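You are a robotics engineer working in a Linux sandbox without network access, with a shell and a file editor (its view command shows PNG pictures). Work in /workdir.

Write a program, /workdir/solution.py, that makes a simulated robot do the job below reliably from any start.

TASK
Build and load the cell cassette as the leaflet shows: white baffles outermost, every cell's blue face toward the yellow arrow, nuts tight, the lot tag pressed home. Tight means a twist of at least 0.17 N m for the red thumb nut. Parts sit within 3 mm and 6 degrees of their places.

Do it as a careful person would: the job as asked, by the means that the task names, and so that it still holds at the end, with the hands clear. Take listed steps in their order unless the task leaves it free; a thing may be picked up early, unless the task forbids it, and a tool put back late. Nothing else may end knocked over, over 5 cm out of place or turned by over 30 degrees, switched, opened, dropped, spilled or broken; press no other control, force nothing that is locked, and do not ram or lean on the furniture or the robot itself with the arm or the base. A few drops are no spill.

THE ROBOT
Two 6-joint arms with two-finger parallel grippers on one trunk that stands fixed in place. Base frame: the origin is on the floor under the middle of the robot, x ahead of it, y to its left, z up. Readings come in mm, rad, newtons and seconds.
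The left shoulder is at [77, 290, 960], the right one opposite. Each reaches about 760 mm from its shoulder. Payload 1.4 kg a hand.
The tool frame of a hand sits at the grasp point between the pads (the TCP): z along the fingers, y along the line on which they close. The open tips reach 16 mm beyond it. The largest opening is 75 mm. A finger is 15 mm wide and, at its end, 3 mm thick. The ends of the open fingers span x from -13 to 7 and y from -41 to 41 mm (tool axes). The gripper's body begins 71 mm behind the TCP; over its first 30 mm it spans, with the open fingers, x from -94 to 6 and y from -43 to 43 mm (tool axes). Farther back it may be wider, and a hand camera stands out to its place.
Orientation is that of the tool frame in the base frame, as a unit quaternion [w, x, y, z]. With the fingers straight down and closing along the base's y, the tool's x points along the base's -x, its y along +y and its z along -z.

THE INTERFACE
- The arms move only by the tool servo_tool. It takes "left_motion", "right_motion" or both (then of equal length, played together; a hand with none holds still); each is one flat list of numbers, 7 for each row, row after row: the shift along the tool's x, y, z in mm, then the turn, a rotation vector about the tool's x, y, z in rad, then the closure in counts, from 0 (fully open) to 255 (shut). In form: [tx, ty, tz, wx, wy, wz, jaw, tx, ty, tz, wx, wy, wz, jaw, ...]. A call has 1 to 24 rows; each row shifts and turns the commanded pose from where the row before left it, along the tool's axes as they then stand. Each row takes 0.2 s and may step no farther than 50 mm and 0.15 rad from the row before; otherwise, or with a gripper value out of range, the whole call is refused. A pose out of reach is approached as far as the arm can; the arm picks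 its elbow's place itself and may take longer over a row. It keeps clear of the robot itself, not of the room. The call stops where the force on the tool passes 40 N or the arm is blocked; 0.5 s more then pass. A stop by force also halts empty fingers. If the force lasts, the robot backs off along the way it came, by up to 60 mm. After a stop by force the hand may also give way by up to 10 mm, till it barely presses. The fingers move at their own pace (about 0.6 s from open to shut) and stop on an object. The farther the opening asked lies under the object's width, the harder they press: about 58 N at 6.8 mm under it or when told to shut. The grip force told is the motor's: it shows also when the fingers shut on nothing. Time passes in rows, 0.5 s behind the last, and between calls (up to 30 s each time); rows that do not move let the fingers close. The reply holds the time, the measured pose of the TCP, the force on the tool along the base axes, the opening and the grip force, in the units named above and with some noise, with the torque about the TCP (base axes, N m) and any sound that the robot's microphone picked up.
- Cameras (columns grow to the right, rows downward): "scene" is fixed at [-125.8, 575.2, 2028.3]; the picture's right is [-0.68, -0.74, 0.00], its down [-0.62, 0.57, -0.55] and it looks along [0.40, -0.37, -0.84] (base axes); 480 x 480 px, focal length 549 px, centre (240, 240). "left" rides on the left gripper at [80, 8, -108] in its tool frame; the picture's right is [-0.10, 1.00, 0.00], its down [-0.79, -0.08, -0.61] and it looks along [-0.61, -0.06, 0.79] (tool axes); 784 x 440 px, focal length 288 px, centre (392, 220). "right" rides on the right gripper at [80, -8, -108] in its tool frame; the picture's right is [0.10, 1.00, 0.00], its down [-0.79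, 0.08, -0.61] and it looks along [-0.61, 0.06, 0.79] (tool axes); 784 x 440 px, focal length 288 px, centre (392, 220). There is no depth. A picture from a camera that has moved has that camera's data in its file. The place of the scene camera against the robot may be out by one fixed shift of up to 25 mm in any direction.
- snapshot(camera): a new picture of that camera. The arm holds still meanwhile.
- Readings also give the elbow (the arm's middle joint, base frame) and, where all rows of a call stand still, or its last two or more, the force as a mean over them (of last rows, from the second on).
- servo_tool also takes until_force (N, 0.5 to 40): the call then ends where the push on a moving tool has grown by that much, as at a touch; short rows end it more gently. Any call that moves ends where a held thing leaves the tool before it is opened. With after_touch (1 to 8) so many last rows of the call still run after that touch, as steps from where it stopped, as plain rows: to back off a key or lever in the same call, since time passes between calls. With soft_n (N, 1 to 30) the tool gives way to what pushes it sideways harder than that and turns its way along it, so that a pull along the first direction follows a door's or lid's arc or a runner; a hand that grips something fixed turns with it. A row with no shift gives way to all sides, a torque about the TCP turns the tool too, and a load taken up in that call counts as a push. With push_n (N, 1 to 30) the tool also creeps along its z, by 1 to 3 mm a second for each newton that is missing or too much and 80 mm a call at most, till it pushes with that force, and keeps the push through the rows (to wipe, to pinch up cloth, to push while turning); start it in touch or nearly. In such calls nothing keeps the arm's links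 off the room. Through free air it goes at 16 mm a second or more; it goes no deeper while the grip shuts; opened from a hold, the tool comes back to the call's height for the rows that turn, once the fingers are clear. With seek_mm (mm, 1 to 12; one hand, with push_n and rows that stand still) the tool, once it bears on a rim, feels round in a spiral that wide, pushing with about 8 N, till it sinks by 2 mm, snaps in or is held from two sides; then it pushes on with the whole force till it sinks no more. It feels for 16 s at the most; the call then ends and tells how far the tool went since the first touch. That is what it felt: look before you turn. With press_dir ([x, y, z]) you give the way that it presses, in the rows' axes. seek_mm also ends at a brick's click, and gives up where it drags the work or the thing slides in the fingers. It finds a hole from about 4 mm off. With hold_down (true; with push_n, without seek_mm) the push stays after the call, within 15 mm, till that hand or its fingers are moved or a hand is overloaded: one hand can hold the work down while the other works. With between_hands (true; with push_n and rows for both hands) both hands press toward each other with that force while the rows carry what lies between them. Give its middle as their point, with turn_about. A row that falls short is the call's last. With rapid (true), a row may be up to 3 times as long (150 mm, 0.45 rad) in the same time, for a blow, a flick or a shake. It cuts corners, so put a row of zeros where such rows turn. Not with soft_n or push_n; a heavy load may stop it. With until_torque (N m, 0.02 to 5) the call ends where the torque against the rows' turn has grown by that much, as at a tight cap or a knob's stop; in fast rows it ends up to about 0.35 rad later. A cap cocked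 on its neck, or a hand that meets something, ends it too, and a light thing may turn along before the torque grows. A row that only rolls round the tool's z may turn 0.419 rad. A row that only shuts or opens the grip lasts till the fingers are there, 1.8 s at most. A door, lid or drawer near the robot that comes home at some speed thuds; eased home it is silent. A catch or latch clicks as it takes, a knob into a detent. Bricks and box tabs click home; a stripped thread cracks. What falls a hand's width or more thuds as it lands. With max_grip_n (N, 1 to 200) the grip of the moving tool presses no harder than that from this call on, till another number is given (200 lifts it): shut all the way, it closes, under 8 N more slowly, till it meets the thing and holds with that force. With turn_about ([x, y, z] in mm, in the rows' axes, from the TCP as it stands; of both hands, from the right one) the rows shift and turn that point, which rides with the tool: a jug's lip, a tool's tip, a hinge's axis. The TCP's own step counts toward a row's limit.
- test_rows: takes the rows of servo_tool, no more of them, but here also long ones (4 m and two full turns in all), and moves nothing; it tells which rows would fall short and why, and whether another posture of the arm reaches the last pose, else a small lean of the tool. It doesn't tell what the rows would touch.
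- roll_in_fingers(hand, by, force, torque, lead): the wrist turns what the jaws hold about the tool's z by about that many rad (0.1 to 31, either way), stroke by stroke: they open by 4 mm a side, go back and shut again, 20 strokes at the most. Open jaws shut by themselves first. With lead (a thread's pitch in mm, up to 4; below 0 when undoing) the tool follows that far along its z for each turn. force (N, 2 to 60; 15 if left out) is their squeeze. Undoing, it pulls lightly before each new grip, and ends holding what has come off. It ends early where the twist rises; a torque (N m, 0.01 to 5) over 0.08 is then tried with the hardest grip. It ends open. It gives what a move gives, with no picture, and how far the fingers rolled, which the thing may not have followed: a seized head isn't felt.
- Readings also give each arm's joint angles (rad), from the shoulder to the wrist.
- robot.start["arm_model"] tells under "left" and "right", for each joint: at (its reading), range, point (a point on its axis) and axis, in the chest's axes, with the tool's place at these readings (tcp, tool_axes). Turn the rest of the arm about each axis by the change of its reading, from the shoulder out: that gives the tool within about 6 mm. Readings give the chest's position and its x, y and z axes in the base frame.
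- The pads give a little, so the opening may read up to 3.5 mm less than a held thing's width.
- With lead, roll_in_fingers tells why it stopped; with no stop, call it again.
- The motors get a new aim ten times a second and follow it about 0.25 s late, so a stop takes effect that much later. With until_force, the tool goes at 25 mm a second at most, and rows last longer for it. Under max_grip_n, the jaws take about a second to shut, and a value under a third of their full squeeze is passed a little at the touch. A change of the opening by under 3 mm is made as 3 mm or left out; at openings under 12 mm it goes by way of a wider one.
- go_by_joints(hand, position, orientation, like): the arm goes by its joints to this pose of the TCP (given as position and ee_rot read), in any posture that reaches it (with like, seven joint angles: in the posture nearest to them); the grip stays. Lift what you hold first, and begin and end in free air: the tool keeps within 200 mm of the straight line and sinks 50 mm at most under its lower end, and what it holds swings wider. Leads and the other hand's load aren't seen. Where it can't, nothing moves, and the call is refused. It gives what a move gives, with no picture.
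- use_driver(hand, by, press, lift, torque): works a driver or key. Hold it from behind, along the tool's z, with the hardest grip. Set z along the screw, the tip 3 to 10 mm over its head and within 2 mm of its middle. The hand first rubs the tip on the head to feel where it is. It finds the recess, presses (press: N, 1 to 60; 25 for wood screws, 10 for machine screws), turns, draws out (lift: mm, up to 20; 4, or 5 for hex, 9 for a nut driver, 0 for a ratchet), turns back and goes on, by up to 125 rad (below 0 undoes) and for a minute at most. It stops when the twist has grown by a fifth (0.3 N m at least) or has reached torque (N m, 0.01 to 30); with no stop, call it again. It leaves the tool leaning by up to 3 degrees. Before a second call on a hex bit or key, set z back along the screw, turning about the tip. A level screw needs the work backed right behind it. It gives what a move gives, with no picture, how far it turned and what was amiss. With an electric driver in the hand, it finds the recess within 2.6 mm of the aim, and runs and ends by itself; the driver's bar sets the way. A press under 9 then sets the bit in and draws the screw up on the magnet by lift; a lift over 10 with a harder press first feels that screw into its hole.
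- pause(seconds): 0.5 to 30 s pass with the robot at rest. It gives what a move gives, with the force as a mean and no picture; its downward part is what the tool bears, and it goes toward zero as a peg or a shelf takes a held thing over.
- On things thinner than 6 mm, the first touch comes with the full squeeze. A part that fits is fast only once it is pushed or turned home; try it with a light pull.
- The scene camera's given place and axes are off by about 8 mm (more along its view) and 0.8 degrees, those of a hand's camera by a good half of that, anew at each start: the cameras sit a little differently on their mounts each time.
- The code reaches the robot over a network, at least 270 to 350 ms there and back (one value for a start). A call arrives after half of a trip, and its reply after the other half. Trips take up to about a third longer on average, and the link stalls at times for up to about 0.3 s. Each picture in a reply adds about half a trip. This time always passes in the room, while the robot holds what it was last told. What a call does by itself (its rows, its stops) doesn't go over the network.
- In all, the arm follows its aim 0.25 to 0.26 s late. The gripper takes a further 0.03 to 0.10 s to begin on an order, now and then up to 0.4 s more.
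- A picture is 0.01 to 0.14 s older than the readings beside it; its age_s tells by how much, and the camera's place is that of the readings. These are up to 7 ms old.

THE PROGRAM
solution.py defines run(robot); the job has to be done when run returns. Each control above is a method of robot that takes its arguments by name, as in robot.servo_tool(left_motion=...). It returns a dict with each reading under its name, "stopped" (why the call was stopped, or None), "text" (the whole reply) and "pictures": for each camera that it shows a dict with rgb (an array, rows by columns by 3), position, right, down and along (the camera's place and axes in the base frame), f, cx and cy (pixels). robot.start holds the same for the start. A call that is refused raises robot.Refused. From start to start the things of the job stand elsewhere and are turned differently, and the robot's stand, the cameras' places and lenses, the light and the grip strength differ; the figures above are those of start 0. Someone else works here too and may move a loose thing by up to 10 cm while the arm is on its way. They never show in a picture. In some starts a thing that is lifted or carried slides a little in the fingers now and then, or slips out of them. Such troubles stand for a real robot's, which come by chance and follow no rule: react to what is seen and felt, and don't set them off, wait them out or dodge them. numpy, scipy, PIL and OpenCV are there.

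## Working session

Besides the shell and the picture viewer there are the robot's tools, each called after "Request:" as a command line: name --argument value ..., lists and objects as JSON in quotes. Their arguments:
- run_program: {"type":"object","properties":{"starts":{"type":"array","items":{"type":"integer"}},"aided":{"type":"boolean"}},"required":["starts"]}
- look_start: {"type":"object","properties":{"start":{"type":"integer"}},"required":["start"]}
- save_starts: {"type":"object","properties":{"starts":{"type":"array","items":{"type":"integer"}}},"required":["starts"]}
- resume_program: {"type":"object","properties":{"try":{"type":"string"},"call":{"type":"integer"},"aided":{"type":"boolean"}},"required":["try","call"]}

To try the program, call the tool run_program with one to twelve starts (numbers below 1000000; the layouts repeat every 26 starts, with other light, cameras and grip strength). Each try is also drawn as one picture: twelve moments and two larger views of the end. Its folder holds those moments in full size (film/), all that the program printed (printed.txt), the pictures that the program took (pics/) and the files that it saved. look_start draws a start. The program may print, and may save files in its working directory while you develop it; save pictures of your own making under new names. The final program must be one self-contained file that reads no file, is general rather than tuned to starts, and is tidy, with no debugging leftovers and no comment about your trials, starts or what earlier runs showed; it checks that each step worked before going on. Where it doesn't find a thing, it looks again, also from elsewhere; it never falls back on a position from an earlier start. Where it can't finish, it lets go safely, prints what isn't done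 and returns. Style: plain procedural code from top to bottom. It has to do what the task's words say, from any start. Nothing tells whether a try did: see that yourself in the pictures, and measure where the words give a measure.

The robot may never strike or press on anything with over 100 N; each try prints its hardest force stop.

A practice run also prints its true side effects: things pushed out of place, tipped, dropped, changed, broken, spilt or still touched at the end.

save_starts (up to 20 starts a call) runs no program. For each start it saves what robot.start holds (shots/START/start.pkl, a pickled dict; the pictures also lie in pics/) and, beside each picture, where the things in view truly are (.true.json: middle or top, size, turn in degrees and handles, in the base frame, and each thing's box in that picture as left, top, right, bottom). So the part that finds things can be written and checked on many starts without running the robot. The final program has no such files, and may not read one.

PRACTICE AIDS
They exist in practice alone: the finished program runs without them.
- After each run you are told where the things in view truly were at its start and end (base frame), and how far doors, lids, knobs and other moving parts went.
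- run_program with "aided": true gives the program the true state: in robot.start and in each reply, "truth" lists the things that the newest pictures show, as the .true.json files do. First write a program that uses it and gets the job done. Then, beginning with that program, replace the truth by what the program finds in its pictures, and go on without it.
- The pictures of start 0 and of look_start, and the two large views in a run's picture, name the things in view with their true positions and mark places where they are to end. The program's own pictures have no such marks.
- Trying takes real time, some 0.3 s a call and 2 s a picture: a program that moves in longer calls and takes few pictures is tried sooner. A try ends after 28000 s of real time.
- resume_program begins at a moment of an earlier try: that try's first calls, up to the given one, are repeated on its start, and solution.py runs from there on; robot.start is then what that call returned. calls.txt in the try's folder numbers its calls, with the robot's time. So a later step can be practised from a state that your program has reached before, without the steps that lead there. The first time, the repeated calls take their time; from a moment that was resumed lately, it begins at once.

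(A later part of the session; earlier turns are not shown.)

```bash
cd /workdir && cat dev/par.py dev/bun.py dev/fing.py dev/dims.py && python3 -c "
import pickle;print(pickle.load(open('dev/p3.pkl','rb')))" && cat exp/base.py exp/e5.py
```

```text
P0=dict(b_x0=-156,b_x1=130,b_w=84,b_h=10,s_x=-126,s_h=16,stud=114,stud_r=3,stud_h=101,t_y0=35,t_y1=45,t_h=20,t_end=100,
 g_in=6.5,g_out=10.5,g_y0=48,g_y1=72,g_h=16,g_c=2,g_ch=2,a_x0=-154.5,a_x1=-128,a_y0=-5,a_y1=45.5,h_x=-141,h_y=-55,h_r=4.2,
 e_t=6,e_w=84,e_h=66,n_0=65,n_1=76,n_z=44,n_c=2,n_ch=3,e_r=3.4,
 c_l=124,c_y0=-9,c_y1=1,c_y2=9,c_h=14,c_end=96.5,
 r_l=104,r_w=70,r_h=8,rt_y0=35,rt_y1=45,rt_h=24,rt_end=100,p_t=2,p_w=64,p_h=64,
 st_l=45,st_w=60,st_h=8,sc_0=6.5,sc_1=12.5,sc_y0=30,sc_y1=54,sc_h=22,
 bar_l=128,bar_w=11,bar_h=10,bar_r=3.6,nut_r=12.5,nut_h=14,nut_z=5,nut_hole=3,tag_r=8,tag_h=14,stem_r=4,stem_l=11,stem_c=2,blk=18,blk_h=14,blk_r=4.5,
 f0x=6,f0y=2,f0z=14,f1x=-4,f1y=2,f1z=16,f2x=-24,f2z=-9,f3x=6,f3y=6.5,f3z=-13,f4x=5,f4y=23,f4z=-53,f5x=-50,f5z=-52,f6z=-62,f7x=-29,f7z=-17)
TOP=lambda c:{(0,0,1):c}
def s_base(p):
    s=[(box(p['b_x0'],p['b_x1'],-p['b_w'],p['b_w'],0,p['b_h']),'dark'),(box(p['b_x0'],p['s_x'],-p['b_w'],p['b_w'],p['b_h'],p['s_h']),None)]
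    for k in(-1,1):
        s+=[(t,None) for t in teeth(p['t_end'],k*p['t_y0'],k*p['t_y1'],p['b_h'],p['t_h'])]
        s.append((circle(k*p['stud'],0,p['b_h'],p['stud_r'],16)+circle(k*p['stud'],0,p['stud_h'],p['stud_r'],16),None))
        for x in(-p['stud'],p['stud']):
            s.append((tooth(x+p['g_in'],x+p['g_out'],k*p['g_y0'],k*p['g_y1'],p['b_h'],p['g_h'],p['g_c'],0,p['g_ch']),None))
            s.append((tooth(x-p['g_out'],x-p['g_in'],k*p['g_y0'],k*p['g_y1'],p['b_h'],p['g_h'],0,p['g_c'],p['g_ch']),None))
    z=p['s_h']+.1
    return s,[([(p['a_x0'],p['a_y0'],z),(p['a_x1'],p['a_y0'],z),(p['a_x1'],p['a_y1'],z),(p['a_x0'],p['a_y1'],z)],'yellow'),(circle(p['h_x'],p['h_y'],z,p['h_r'],12),None)]
def s_end(p):
    w,h,a,b,z,c,ch,t=[p[k] for k in('e_w','e_h','n_0','n_1','n_z','n_c','n_ch','e_t')]
    s=[box(-t,t,-w,w,0,z),across(tooth(-a,a,-t,t,z,h,c,c,ch)),across(tooth(b,w,-t,t,z,h,c,0,ch)),across(tooth(-w,-b,-t,t,z,h,0,c,ch))]
    return [(x,TOP('white')) for x in s],[(circle(0,0,h+.05,p['e_r'],12),None)]
def s_comb(p): return [(x,'teal') for x in [box(-p['c_l'],p['c_l'],p['c_y0'],p['c_y1'],0,p['c_h'])]+teeth(p['c_end'],p['c_y1'],p['c_y2'],0,p['c_h'])],[]
def s_rack(p):
    s=[(box(-p['r_l'],p['r_l'],-p['r_w'],p['r_w'],0,p['r_h']),'dark')]
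    for k in(-1,1): s+=[(t,None) for t in teeth(p['rt_end'],k*p['rt_y0'],k*p['rt_y1'],p['r_h'],p['rt_h'])]
    for k in range(-4,5): s.append((box(22*k-p['p_t'],22*k+p['p_t'],-p['p_w'],p['p_w'],p['r_h'],p['r_h']+p['p_h']),{(0,0,1):'white',(-1,0,0):'blue' if k<3 else None}))
    return s,[]
def s_stand(p):
    s=[(box(-p['st_l'],p['st_l'],-p['st_w'],p['st_w'],0,p['st_h']),'dark')]
    for x,a,b in itertools.product((-27,27),(-1,1),(-1,1)): s.append((box(x+a*p['sc_0'],x+a*p['sc_1'],b*p['sc_y0'],b*p['sc_y1'],p['st_h'],p['sc_h']),'dark'))
    return s,[]
def s_bar(p): return [(box(-p['bar_l'],p['bar_l'],-p['bar_w'],p['bar_w'],0,p['bar_h']),'dark')],[(circle(k*p['stud'],0,p['bar_h']+.05,p['bar_r'],12),None) for k in(-1,1)]
def s_nut(p): return [(circle(0,0,p['nut_z'],p['nut_r'])+circle(0,0,p['nut_h'],p['nut_r']),'red')],[(circle(0,0,p['nut_h']+.05,p['nut_hole'],12),None)]
def s_tag(p): return [(circle(0,0,0,p['tag_r'])+circle(0,0,p['tag_h'],p['tag_r']),'yellow'),(circle(0,0,0,p['stem_r'],16)+circle(0,0,p['stem_c']-p['stem_l'],p['stem_r'],16)+circle(0,0,-p['stem_l'],p['stem_r']-p['stem_c']*.7,16),'yellow')],[]
def s_block(p): return [(box(-p['blk'],p['blk'],-p['blk'],p['blk'],0,p['blk_h']),'dark')],[(circle(0,0,p['blk_h']+.05,p['blk_r'],12),None)]
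def s_finger(p,k=1):
    g=lambda n:(p[n+'x'],k*p.get(n+'y',0),p[n+'z'])
    on=lambda n:(p[n+'x'],0,p[n+'z'])
    lo=[g('f0'),on('f0'),g('f1'),on('f1'),on('f2'),(p['f2x'],k*3,p['f2z']),g('f3'),on('f3'),on('f7')]
    hi=[g('f3'),on('f3'),on('f7'),g('f4'),on('f5'),(p['f4x'],k*p['f4y'],p['f6z']),(p['f3x'],0,p['f6z']),(-57,0,p['f6z']),(-57,k*p['f4y'],p['f6z'])]
    return [(lo,'dark'),(hi,'dark')],[]
def s_fingerB(p): return s_finger(p,-1)
exec(open('/workdir/dev/lib.py').read()); exec(open('/workdir/dev/par.py').read())
def rig(p,hands=HANDS):
    for d in(parent,local,shape,place_in_state,joints,seen_from,table_colour): d.clear()
    state['cov']=np.zeros((0,0))
    for h in HANDS:
        arm_error[h]=np.zeros(15); put(h+' arm',None,np.eye(4),ARM_SPREAD); set_joints(h,np.array([0,.5,1.5,1,1.57,0])); put(h,h+' arm',np.eye(4)); put(h+' eye',h,nominal_mount(h),spread((5,5,7),.6))
        s=SIDE[h]
        for n,f in((' finger a',s_finger if s>0 else s_fingerB),(' finger b',s_fingerB if s>0 else s_finger)):
            put(h+n,h,np.eye(4)); FN[h+n]=f; shape[h+n]=model(*f(p),step=2,sharp=-2)
        put(h+' carriage',h+' finger a',np.eye(4)); shape[h+' carriage']=model([(box(-50,10,-37*s,23*s,-77,-62),None)])
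        put(h+' body',h,np.eye(4)); shape[h+' body']=model([(box(-94,9,-42,42,-140,-74),None)])
FN={}
def verts(f,p):
    s,m=f(p); return np.concatenate([np.array(x,float) for x,_ in list(s)+list(m)]),np.concatenate([[i]*len(x) for i,(x,_) in enumerate(list(s)+list(m))])
def dsample(f,p,free,S):
    V,g=verts(f,p); dV=np.array([(verts(f,{**p,n:p[n]+.01})[0]-V)/.01 for n in free]).reshape(len(free),-1,3)
    d=S['along']/norm(S['along'])[:,None]; rel=V[None]-S['at'][:,None]; t=(rel*d[:,None]).sum(2); on=norm(rel-t[...,None]*d[:,None])<1e-4
    i=np.where(on&(t<0),t,-1e9).argmax(1); j=np.where(on&(t>0),t,1e9).argmin(1); r=np.arange(len(d)); a=t[r,j]/(t[r,j]-t[r,i])
    return dV[:,i]*a[None,:,None]+dV[:,j]*(1-a)[None,:,None]
def rows(view,name,p,free,reach):
    s=visible(view,name)
    if len(s['at'])<4: return None
    seen=inverse(world(view['hand']+' eye'))@world(name)
    points, along = carry(seen, s["at"]), s["along"] @ seen[:3, :3].T
    uv, t = project(view, points), tangents(points, along); length = norm(project(view, points + along) - uv)
    offset, strength = edge_offsets(view, uv, t, reach); n = np.c_[-t[:, 1], t[:, 0]]
    pull = np.c_[n, -(n * points[:, :2]).sum(1) / points[:, 2]] * view["f"] / points[:, 2:] @ seen[:3, :3]
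    w = np.minimum(length / 12, 1) * np.minimum(strength / 3, 1) / (1 + (offset / (0.6 * reach)) ** 2) ** 2 / 0.3
    return np.c_[pull, np.cross(s["at"], pull)],(dsample(FN[name],p,free,s)*pull).sum(2).T,w,offset,strength
exec(open('/workdir/dev/bun.py').read())
p=dict(P0); free=[k for k in p if k[0]=='f']
rig(p); cams=[]
S=pickle.load(open('runs/008_start0/log.pkl','rb'))[1]
for k in range(26):
    st=pickle.load(open(f'shots/{k}/start.pkl','rb'))
    for h in HANDS:
        pics=[(st['pictures'][h],75.)]
        if k==0: pics+=[(s,s['read'][h+'_grip_width']) for s in S[:14] if s['cam']==h]
        elif os.path.exists(f'runs/012_start{k}'): pics+=[(s,0.) for s in pickle.load(open(f'runs/012_start{k}/log.pkl','rb')) if s['cam']==h][:2]
        vs=[]
        for pic,w in pics:
            table_colour.clear(); v=make_view(h,pic,w); v['rgb']=pic['rgb']; vs.append(v)
        put(h+' eye',h,nominal_mount(h),spread((5,5,7),.6)); set_opening(h,75); r=fit(vs[0],[h+' finger a',h+' finger b'])
        for v in vs: del v['maps']
        cams.append([h,vs,local[h+' eye'],k])
for it,reach in enumerate((4,3,3,2,2,1.5,1.2,1.2)):
    rig(p); N=6*len(cams)+len(free); H=np.zeros((N,N)); g=np.zeros(N); R=[]
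    for ci,(h,vs,M,k) in enumerate(cams):
        local[h+' eye']=M
        for v in vs:
            set_opening(h,v['width'])
            for n in(h+' finger a',h+' finger b'):
                jac,jp,w,off,st=rows(v,n,p,free,reach); J=np.c_[-jac@adjoint(inverse(world(n))@world(h+' eye')),jp]; idx=np.r_[6*ci:6*ci+6,N-len(free):N]
                H[np.ix_(idx,idx)]+=J.T@(J*w[:,None]); g[idx]+=J.T@(w*off); R.append(off[st>2])
        L=np.diag(1/spread((5,5,7),.5)**2); H[6*ci:6*ci+6,6*ci:6*ci+6]+=L; g[6*ci:6*ci+6]-=L@untwist(inverse(nominal_mount(h))@M)
    H[-len(free):,-len(free):]+=np.eye(len(free))*.3
    x=np.linalg.solve(H,g)
    for ci,c in enumerate(cams): c[2]=c[2]@twist(x[6*ci:6*ci+6])
    for j,n in enumerate(free): p[n]+=x[N-len(free)+j]
    R=np.concatenate(R); print(np.median(abs(R)).round(2),(abs(R)<1).mean().round(2))
print({k:round(float(p[k]),1) for k in free})
E=np.array([untwist(inverse(nominal_mount(h))@M) for h,vs,M,k in cams]); E[:,3:]/=DEG; print(E[::2].mean(0),E[1::2].mean(0),E.std(0),abs(E).max(0),E[:2])
pickle.dump(p,open('dev/p1.pkl','wb')); rig(p); ims=[]
for ci,vi in((0,0),(0,3),(1,5),(6,0),(23,1),(40,0)):
    h,vs,M,k=cams[ci]; local[h+' eye']=M; set_opening(h,vs[vi]['width']); ims.append(overlay(vs[vi],vs[vi]['rgb'],[h+' finger a',h+' finger b',h+' carriage',h+' body'],1.5)[:450,190:990])
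sheet(ims,'v/m.png',2)
exec(open('/workdir/dev/bun.py').read())
p=pickle.load(open('dev/p2.pkl','rb')); FIX=dict(p_w=64,p_h=64,r_h=8,p_t=2,nut_h=14,st_h=8,stud=114); p.update(FIX); p.update(nut_z=5,r_l=106,r_w=70,rt_h=22,stem_c=2,stem_l=11,c_end=96); rig(p)
log,S=pickle.load(open('runs/007_start0/log.pkl','rb')); st=pickle.load(open('shots/0/start.pkl','rb'))
LY=lambda p:shift(z=p['tag_r'])@turn(Y,math.pi/2)
def add(n,f,M,s=(3,3,.01),r=(.01,.01,1.5),holder=None):
    FN[n]=f; shape[n]=model(*f(p),step=3); put(n,holder,M); loosen(n,spread(s,r),shift(*world(n)[:3,3]))
add('base',s_base,on_table(483,70,-96*DEG)@shift(13),(.5,.5,.01),(.01,.01,.3))
add('stand',s_stand,on_table(464,400,-92*DEG))
add('e1',s_end,on_table(465,427,-92*DEG)@shift(z=8),(1,1,.01));add('e2',s_end,on_table(463,373,-92*DEG)@shift(z=8),(1,1,.01))
add('c1',s_comb,on_table(423,285,8*DEG),(1,1,.01));add('c2',s_comb,on_table(532,502,-168*DEG),(1,1,.01))
add('rack',s_rack,on_table(521,-234,1*DEG),(1,1,.01));add('bar',s_bar,on_table(285,-7,-87*DEG),(1,1,.01));add('n1',s_nut,on_table(323,-318,0),(1,1,.01),.01)
add('n2',s_nut,on_table(305,-222,0),(8,8,.01),.01); add('block',s_block,on_table(340,365,0),(10,10,.01),(.01,.01,25)); add('tag',s_tag,on_table(585,260,-90*DEG)@LY(p),(15,15,.01),(.01,.01,20))
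objs=['base','stand','e1','e2','c1','c2','rack','bar','n1','n2','block','tag']; V=[]
for h in HANDS:
    v=make_view(h,st['pictures'][h],75.); stand_at(v); print(fit(v,[h+' finger a',h+' finger b']))
for i,s in enumerate(S):
    h=s['cam']
    if h=='scene' or (s['truth'] and 0): continue
    tb=[t for t in s['truth'] if t['name']=='cassette base']; tr=[t for t in s['truth'] if t['name']=='baffle plate']
    if tb and abs(tb[0]['centre'][0]-483)>2: 
        moved=True
    else: moved=False
    if i==22: b1=local['base']; put('base',None,on_table(483,33,-96*DEG)@shift(13),spread((.5,.5,.01),(.01,.01,.3)))
    t0=time.time(); v=make_view(h,s,s['read'][h+'_grip_width']); v['rgb']=s['rgb']; stand_at(v); t1=time.time()
    if 0: print(i,h,tb[0]['centre'],tb[0]['yaw'],tr and (tr[0]['centre'],tr[0]['yaw'])); continue
    r=fit(v,['base']+(['rack'] if h=='right' else ['e1','e2','c1'])); t2=time.time()
    for n in objs[1:]:
        if n not in r and norm(world(n)[:3,3]-world(h+' eye')[:3,3])<300: r.update(fit(v,[n]))
    if h=='right': print(i,h,round(t1-t0,2),round(t2-t1,2),' '.join(f'{n}:{a:.2f}/{b:.2f}' for n,(a,b,c) in r.items() if c>30))
    del v['maps']; V.append((v,world(h+' eye'),world(h)))

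free=[k for k in p if k[0]!='f']; M={n:local[n] for n in objs}; M['base2']=M['base']; M['base']=b1; names=list(M); C=[c for v,c,t in V]; EY={h:local[h+' eye'] for h in HANDS}
for it,reach in enumerate((5,4,4,3,3,2,2,1.5,1.2,1.2)):
    for n in objs: shape[n]=model(*FN[n](p),step=3)
    N=6*len(V)+6*len(names)+len(free); H=np.zeros((N,N)); g=np.zeros(N); R=[]
    for vi,(v,_,_) in enumerate(V):
        h=v['hand']; local[h]=np.eye(4); local[h+' arm']=C[vi]@inverse(EY[h]); set_opening(h,v['width'])
        for n in objs: local[n]=M['base2' if n=='base' and h=='right' else n]
        for n in objs:
            r=rows(v,n,p,free,reach) if norm(world(n)[:3,3]-C[vi][:3,3])<380 else None
            if r is None: continue
            jac,jp,w,off,st=r; o=6*len(V)+6*names.index('base2' if n=='base' and h=='right' else n)
            J=np.c_[-jac@adjoint(inverse(world(n))@C[vi]),jac@adjoint(inverse(world(n))@shift(*world(n)[:3,3])),jp]; idx=np.r_[6*vi:6*vi+6,o:o+6,N-len(free):N]
            H[np.ix_(idx,idx)]+=J.T@(J*w[:,None]); g[idx]+=J.T@(w*off); R.append(off[st>2])
    lam=np.r_[np.tile([.3]*3+[1e4]*3,len(V)),np.concatenate([[1e9]*3+[1e13]*3 if n=='base' else [.1,.1,1e9,1e13,1e13,100] for n in names]),[1e9 if k in FIX else .5 for k in free]]
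    x=np.linalg.solve(H+np.diag(lam),g); C=[c@twist(x[6*i:6*i+6]) for i,c in enumerate(C)]
    for i,n in enumerate(names): S0=shift(*M[n][:3,3]); M[n]=S0@twist(x[6*len(V)+6*i:][:6])@inverse(S0)@M[n]
    for j,n in enumerate(free): p[n]+=x[N-len(free)+j]
    M['tag'][2,3]=740+p['tag_r']
    R=np.concatenate(R); print(np.median(abs(R)).round(2),(abs(R)<1).mean().round(2),end='; ')
print({k:round(float(p[k]),1) for k in free}); pickle.dump(p,open('dev/p3.pkl','wb')); ims=[]

for vi,(u0,v0) in((24,(600,150)),(26,(500,250)),(25,(500,500)),(7,(300,380)),(13,(650,380)),(22,(600,400))):
    v=V[vi][0]; h=v['hand']; local[h+' arm']=C[vi]@inverse(EY[h]); set_opening(h,v['width'])
    for n in objs: local[n]=M['base2' if n=='base' and h=='right' else n]
    ims.append(overlay(v,v['rgb'],objs,3)[v0*3//2:,u0*3//2:][:560,:780])
sheet(ims,'v/m.png',2)
{'b_x0': np.float64(-155.91920701935751), 'b_x1': np.float64(129.68857968651238), 'b_w': np.float64(83.77128359584017), 'b_h': np.float64(9.950865984672904), 's_x': np.float64(-126.24275456095407), 's_h': np.float64(15.908146446032982), 'stud': np.float64(114.00000030432233), 'stud_r': np.float64(2.9470830696903114), 'stud_h': np.float64(100.29211907767198), 't_y0': np.float64(34.983785558230444), 't_y1': np.float64(45.03735363109053), 't_h': np.float64(20.017156398102138), 't_end': np.float64(99.95051027957928), 'g_in': np.float64(6.637460895312843), 'g_out': np.float64(11.54565814694767), 'g_y0': np.float64(47.98160676341307), 'g_y1': np.float64(72.02764855627254), 'g_h': np.float64(16.023752716574663), 'g_c': np.float64(2.443569389374472), 'g_ch': np.float64(3.080115713390812), 'a_x0': np.float64(-154.04537488390406), 'a_x1': np.float64(-127.8087006705591), 'a_y0': np.float64(-4.851460172543924), 'a_y1': np.float64(45.38395028988123),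 'h_x': np.float64(-141.43924675413706), 'h_y': np.float64(-55.39867980438134), 'h_r': np.float64(4.402275864368829), 'e_t': np.float64(6.084362757623347), 'e_w': np.float64(83.95271214273505), 'e_h': np.float64(65.94341752725866), 'n_0': np.float64(65.05827228787719), 'n_1': np.float64(75.85327523813517), 'n_z': np.float64(43.939616238303245), 'n_c': np.float64(1.8908467749786004), 'n_ch': np.float64(3.1065076635845936), 'e_r': np.float64(3.462495761573898), 'c_l': np.float64(123.76641203896537), 'c_y0': np.float64(-8.681290822336814), 'c_y1': np.float64(0.7127117361890432), 'c_y2': np.float64(8.958147822378049), 'c_h': np.float64(13.793030200353845), 'c_end': np.float64(93.46695114347231), 'r_l': np.float64(104.13686644395825), 'r_w': np.float64(69.77769482089218), 'r_h': np.float64(7.999999583523105), 'rt_y0': np.float64(35.29043381380525), 'rt_y1': np.float64(46.56495575593959), 'rt_h': np.float64(20.527343303745273), 'rt_end': np.float64(100.05117832799677), 'p_t': np.float64(2.0000012554003828), 'p_w': np.float64(63.99999906257831), 'p_h': np.float64(63.9999997804001), 'st_l': np.float64(44.89844413675837), 'st_w': np.float64(59.581811215716364), 'st_h': np.float64(7.999998667697217), 'sc_0': np.float64(6.499999999999999), 'sc_1': np.float64(12.624308965018223), 'sc_y0': np.float64(28.294278150568132), 'sc_y1': np.float64(51.890544002169364), 'sc_h': np.float64(23.17907437694913), 'bar_l': np.float64(127.80986359008067), 'bar_w': np.float64(10.85171489552708), 'bar_h': np.float64(9.59411509323454), 'bar_r': np.float64(3.7985142700522077), 'nut_r': np.float64(12.434755201614452), 'nut_h': np.float64(13.999999883118056), 'nut_hole': np.float64(3.2861565551237883), 'tag_r': np.float64(8.341537488767797), 'tag_h': np.float64(13.042458920752509), 'stem_r': np.float64(3.7221737625237137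), 'stem_l': np.float64(10.10855899424054), 'stem_c': np.float64(0.3044937607654358), 'blk': np.float64(17.887347363449457), 'blk_h': np.float64(15.853650186607696), 'blk_r': np.float64(4.946670443383808), 'f0x': np.float64(8.243478943012912), 'f0y': np.float64(1.845448119580501), 'f0z': np.float64(12.685966627173967), 'f1x': np.float64(-2.9571566723705716), 'f1y': np.float64(2.0), 'f1z': np.float64(14.941147624660417), 'f2x': np.float64(-16.818082298557155), 'f2z': np.float64(-0.5268859061234376), 'f3x': np.float64(9.177891628561147), 'f3y': np.float64(6.217703432186155), 'f3z': np.float64(-15.093552865494386), 'f4x': np.float64(9.060943607206154), 'f4y': np.float64(22.08441604389477), 'f4z': np.float64(-52.84600021002735), 'f5x': np.float64(-50.0), 'f5z': np.float64(-52.0), 'f6z': np.float64(-61.66622299745561), 'f7x': np.float64(-20.898593059221525), 'f7z': np.float64(-7.383974438994976), 'nut_z': np.float64(4.851964282259631)}
import numpy as np, pickle, time
from scipy.spatial.transform import Rotation as Rot
np.set_printoptions(precision=3,suppress=True,linewidth=170)
def q2R(q): return Rot.from_quat([q[1],q[2],q[3],q[0]]).as_matrix()
def Rz(a): return Rot.from_euler('z',a,degrees=True).as_matrix()
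def Ry(a): return Rot.from_euler('y',a,degrees=True).as_matrix()
def Rx(a): return Rot.from_euler('x',a,degrees=True).as_matrix()
DOWN=np.diag([-1.,1,-1])
def Rt(az,t): return Rz(az)@Ry(t)@DOWN
L1=264.;L2=np.hypot(245,60);A2=np.arctan2(60,245)
def ik(h,p,R):
    s=1 if h=='left' else -1
    W=np.asarray(p,float)-44*R[:,0]-166.3*R[:,2]-[60,300*s,960]
    az=np.arctan2(W[1],W[0]); e=np.array([np.cos(az),np.sin(az),0]); n=np.array([-e[1],e[0],0])
    z=R[:,2]; side=np.arcsin(z@n); pitch=np.arctan2(-(z@e),-z[2])
    d=-np.sin(pitch)*e-np.cos(pitch)*np.array([0,0,1.])
    P=W-74*d; r=P@e-20; hh=P[2]; D=np.hypot(r,hh)
    b=np.arccos(np.clip((D*D-L1*L1-L2*L2)/(2*L1*L2),-1,1))
    q2=np.arctan2(r,hh)-np.arctan2(L2*np.sin(b),L1+L2*np.cos(b))
    q4=b+A2; q5=pitch+np.pi-q2-q4
    x0=np.cross(n,d); y0=np.cross(z,x0)
    roll=np.arctan2(R[:,0]@y0,R[:,0]@x0)
    return np.array([-s*az,q2,q4,q5,np.pi/2+side*s,-s*roll]),D
def fk(h,q):
    s=1 if h=='left' else -1
    d=np.degrees
    R=Rz(d(-s*q[0])); p=np.array([60,300*s,960.])+R@[20,0,0]
    R=R@Ry(d(q[1])); p=p+R@[0,0,264]
    R=R@Ry(d(q[2])-90); p=p+R@[245,0,60]
    R=R@Ry(d(q[3])-90); p=p+R@[0,0,-74]
    R=R@Rx(s*(d(q[4])-90))@Rz(s*d(q[5]))@DOWN
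    return p+R@[44,0,166.3],R
def joints(r,h): return np.array(r[h+'_joint angles'])[[0,1,3,4,5,6]]
class X:
    def __init__(s,robot):
        s.robot=robot; s.r=robot.start; s.log=[]; s.shots=[]
        s.cmd={h:(np.array(robot.start[h+'_position']),q2R(robot.start[h+'_ee_rot'])) for h in('left','right')}
        s.jaw={'left':0,'right':0}
    def move(s,h,p,R,jaw=None,step=30,hold=0,quiet=False,**kw):
        if jaw is not None: s.jaw[h]=jaw
        jaw=s.jaw[h]
        p0,R0=s.cmd[h]; p=np.array(p,float)
        rv=Rot.from_matrix(R0.T@R).as_rotvec()
        n=max(1,int(np.ceil(max(np.linalg.norm(p-p0)/step,np.linalg.norm(rv)/0.12))))
        rows=[];Rc=R0
        for i in range(n):
            rows.append(list(Rc.T@(p-p0)/n)+list(rv/n)+[jaw]); Rc=Rc@Rot.from_rotvec(rv/n).as_matrix()
        rows+=[[0]*6+[jaw]]*hold
        for k in range(0,len(rows),24):
            r=s.robot.servo_tool(**{h+'_motion':[float(x) for row in rows[k:k+24] for x in row]},**kw)
            if r['stopped']: break
        s.cmd[h]=(p,R); s.r=r
        e=np.array(r[h+'_position'])-p; er=np.degrees(Rot.from_matrix(q2R(r[h+'_ee_rot'])@R.T).as_rotvec())
        if not quiet: print(h[0],p.round(0),'err',e.round(1),er.round(1),r['stopped'],r['time_s'],'F',r[h+'_ft_force'],'w',r[h+'_grip_width'],r[h+'_gripper_force'])
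        s.log.append((h,p,R,{k:v for k,v in r.items() if k not in('pictures',)}))
        if r['stopped']: s.cmd[h]=(np.array(r[h+'_position']),q2R(r[h+'_ee_rot']))
        return r
    def snap(s,h):
        r=s.robot.snapshot(camera=h); pic=dict(r['pictures'][h]); 
        pic['cam']=h; pic['read']={k:v for k,v in s.r.items() if k not in('pictures','arm_model')}; pic['truth']=r.get('truth')
        s.shots.append(pic); return pic
    def save(s):
        pickle.dump((s.log,s.shots),open('log.pkl','wb'))
def run(robot):
    x=X(robot); out=[]
    def go(T,jaw):
        Q0={h:ik(h,*x.cmd[h])[0] for h in T}; n=int(max(abs(T[h]-Q0[h]).max() for h in T)/.055)+2; rows={h:[] for h in T}
        for h in T:
            p0,R0=x.cmd[h]
            for i in range(n):
                p,R=fk(h,Q0[h]+(T[h]-Q0[h])*(i+1)/n); rows[h].append([float(v) for v in list(R0.T@(p-p0))+list(Rot.from_matrix(R0.T@R).as_rotvec())+[jaw]]); p0,R0=p,R
            x.cmd[h]=(p0,R0)
        for k in range(0,n,24): x.r=robot.servo_tool(**{h+'_motion':sum(rows[h][k:k+24],[]) for h in T})
        if x.r['stopped']: print(x.r['stopped'])
    def q(h,p,az,l):
        s=1 if h=='left' else -1
        return ik(h,(p[0],s*p[1],p[2]),Rt(s*az,l))[0]
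    P=[((330,520,960),-25,0),((270,330,980),0,0),((270,80,960),-10,0),((480,200,950),-10,-25)]
    go({h:q(h,*P[0]) for h in('left','right')},255)
    for h in('left','right'):
        for i,p in enumerate(P):
            if i: go({h:q(h,*p)},255)
            x.snap(h)
        if h=='left': go({h:q(h,*P[0])},255)
    pickle.dump(x.shots,open('log.pkl','wb'))
```

View /workdir/start0/pics/000_scene.png

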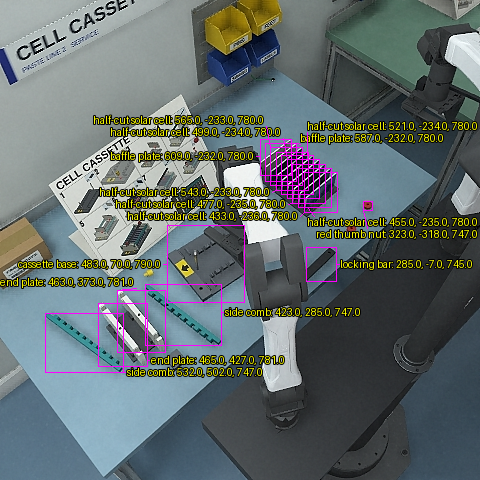

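View /workdir/v/top0.png

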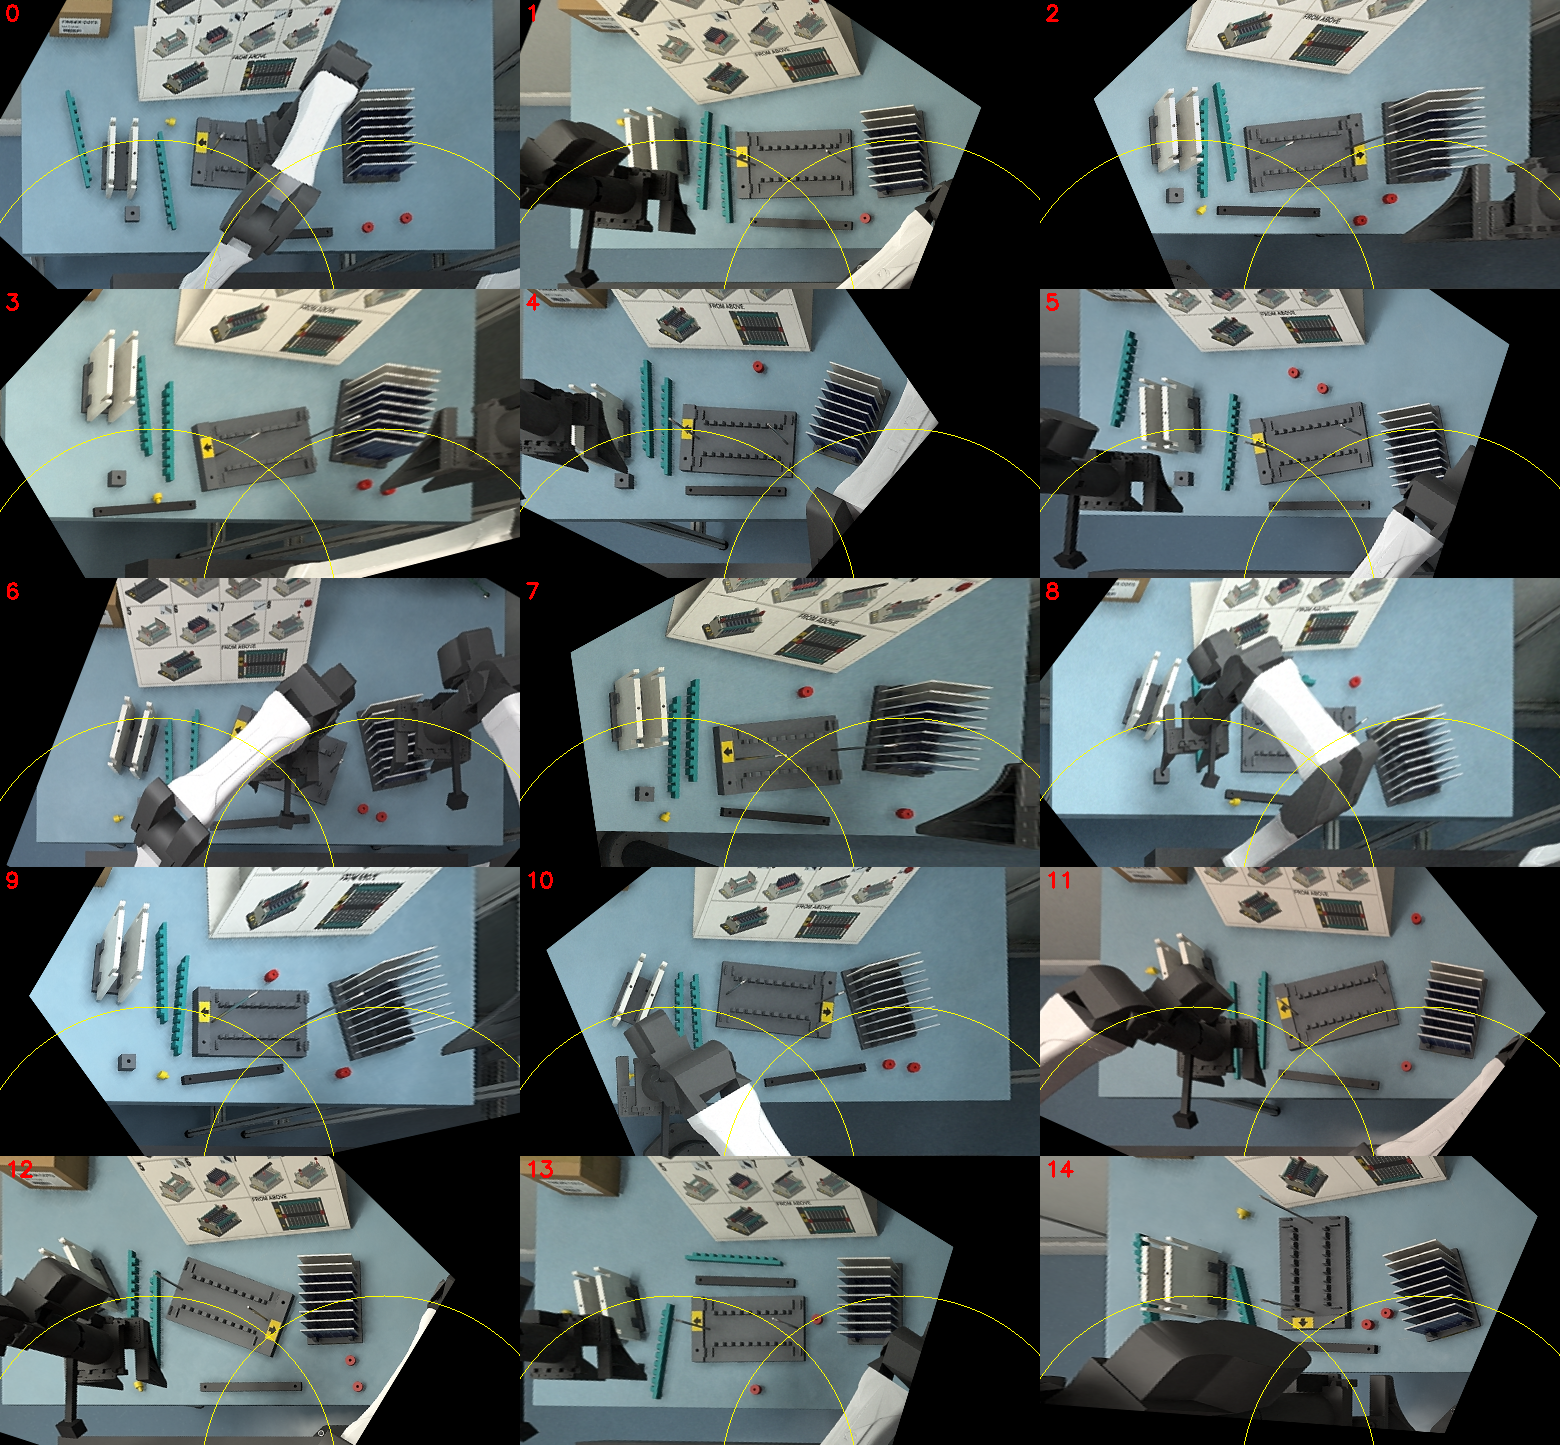

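View /workdir/v/top1.png

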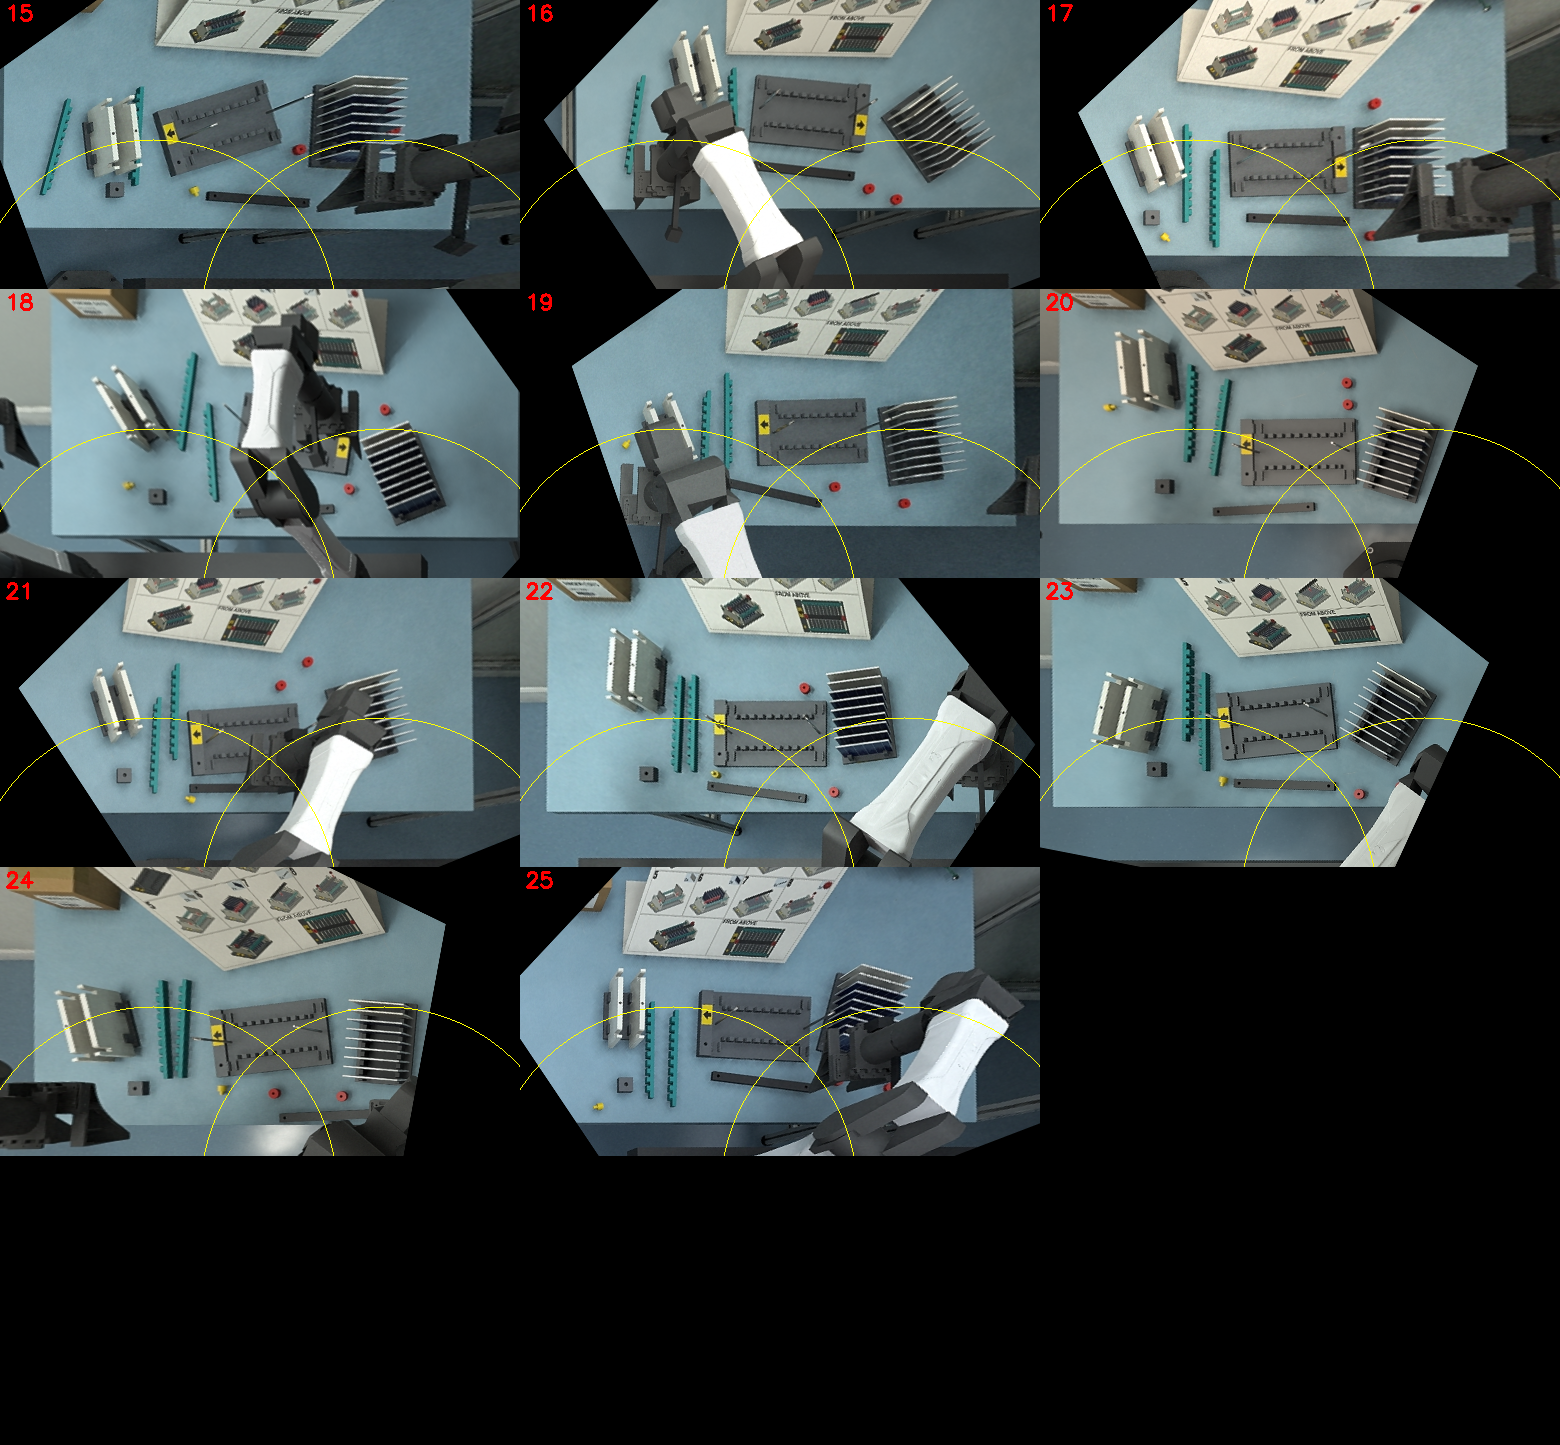

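```bash
cd /workdir && ls v runs runs/007_start0 runs/007_start0/pics | head -120; cat mont.py crop.py
```

```text
runs:
003_start1
004_start0
005_start0
006_start0
007_start0
008_start0
009_start0
009_start1
009_start2
010_start0
010_start1
011_start0
011_start1
012_start0
012_start11
012_start13
012_start14
012_start15
012_start22
012_start3
012_start8

runs/007_start0:
calls.txt
film
film.png
log.pkl
pics
printed.txt
solution.py

runs/007_start0/pics:
000_left.json
000_left.png
000_right.json
000_right.png
000_scene.json
000_scene.png
002_left.json
002_left.png
004_left.json
004_left.png
007_left.json
007_left.png
012_left.json
012_left.png
017_left.json
017_left.png
022_left.json
022_left.png
026_left.json
026_left.png
029_left.json
029_left.png
032_left.json
032_left.png
037_left.json
037_left.png
042_left.json
042_left.png
047_left.json
047_left.png
052_left.json
052_left.png
057_left.json
057_left.png
062_left.json
062_left.png
064_left.json
064_left.png
067_left.json
067_left.png
069_left.json
069_left.png
072_left.json
072_left.png
074_scene.json
074_scene.png
081_scene.json
081_scene.png
092_scene.json
092_scene.png
097_right.json
097_right.png
099_right.json
099_right.png
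101_right.json
101_right.png
104_right.json
104_right.png
107_right.json
107_right.png
111_right.json
111_right.png
116_right.json
116_right.png
121_right.json
121_right.png
132_scene.json
132_scene.png

v:
m.png
m2.png
s0.png
scenes0.png
scenes1.png
scenes2.png
top0.png
top1.png
import sys
from PIL import Image, ImageDraw
def mont(files,out,cols=2,scale=1.0,rot=0):
    ims=[]
    for f in files:
        im=Image.open(f).convert('RGB')
        if rot: im=im.rotate(rot)
        if scale!=1: im=im.resize((int(im.width*scale),int(im.height*scale)),Image.LANCZOS)
        ImageDraw.Draw(im).text((3,3),f.split('/')[-1],fill=(255,255,0)); ims.append(im)
    w=max(i.width for i in ims);h=max(i.height for i in ims)
    W=Image.new('RGB',(w*cols,h*((len(ims)+cols-1)//cols)))
    for j,im in enumerate(ims): W.paste(im,((j%cols)*w,(j//cols)*h))
    W.save(out)
if __name__=='__main__':
    mont(sys.argv[5:],sys.argv[1],int(sys.argv[2]),float(sys.argv[3]),int(sys.argv[4]))
import sys
from PIL import Image, ImageDraw, ImageOps
import numpy as np
def crops(specs,out,size=520,cols=3,gamma=1.0):
    W=Image.new('RGB',(size*cols,size*((len(specs)+cols-1)//cols)))
    for j,(f,cx,cy,r) in enumerate(specs):
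        im=Image.open(f).convert('RGB').rotate(180).crop((cx-r,cy-r,cx+r,cy+r)).resize((size,size),Image.BICUBIC)
        im=ImageOps.autocontrast(im,cutoff=0.5,preserve_tone=True)
        W.paste(im,((j%cols)*size,(j//cols)*size))
    W.save(out)
```

```bash
cd /workdir && python3 mont.py v/m.png 2 1 180 runs/007_start0/pics/{097,099,101,104,107,111,116,121}_right.png
```

```text
(no output)
```

View /workdir/v/m.png

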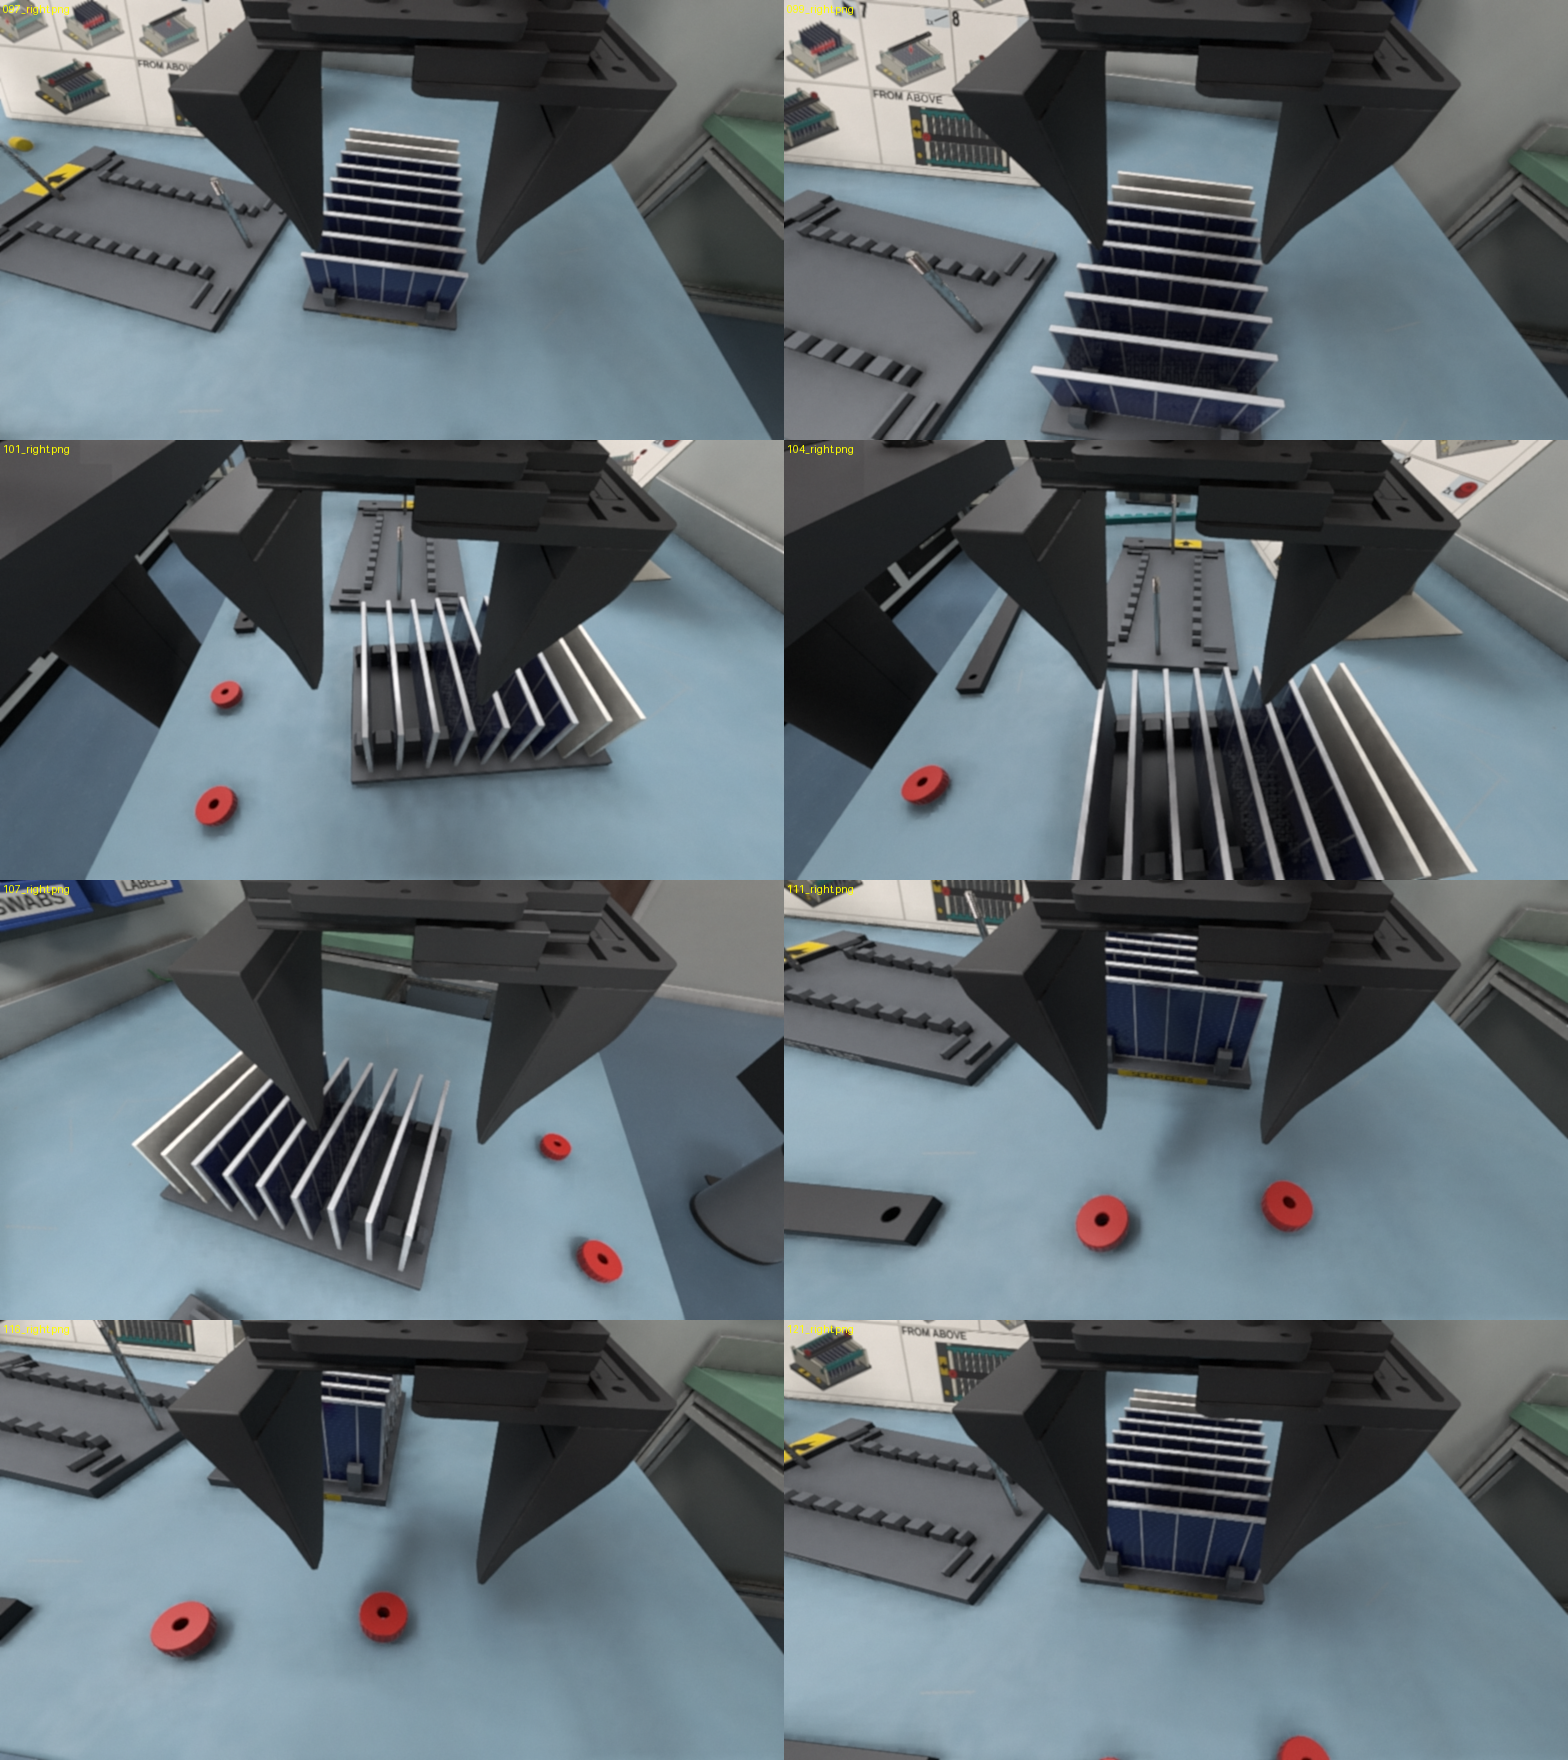

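```bash
cd /workdir && sed -i "s#open('dev/p2.pkl','rb')); FIX#open('dev/p3.pkl','rb')); FIX#; s/p.update(nut_z=5,r_l=106,r_w=70,rt_h=22,stem_c=2,stem_l=11,c_end=96)/p.update(rt_y0=43,rt_y1=53,rt_h=26,stem_c=2,stem_l=11,c_end=99)/; s#pickle.dump(p,open('dev/p3.pkl'#pickle.dump(p,open('dev/p4.pkl'#" dev/dims.py && sed -i "s/for vi,(u0,v0) in((24.*/for vi,(u0,v0) in((24,(600,150)),(26,(600,250)),(21,(600,400)),(7,(300,380)),(5,(500,380)),(9,(500,400))):/" dev/dims.py && time python3 dev/dims.py | tail -1 | tr ',' '\n' | grep -E "'(r|c)[t_]" | tr '\n' ' '
```

```text
 'c_l': 123.8  'c_y0': -8.7  'c_y1': 0.7  'c_y2': 9.0  'c_h': 13.8  'c_end': 100.4  'r_l': 104.2  'r_w': 69.8  'r_h': 8.0  'rt_y0': 40.7  'rt_y1': 50.4  'rt_h': 28.8  'rt_end': 100.1 
real	0m38.011s
user	1m3.363s
sys	0m1.679s
```

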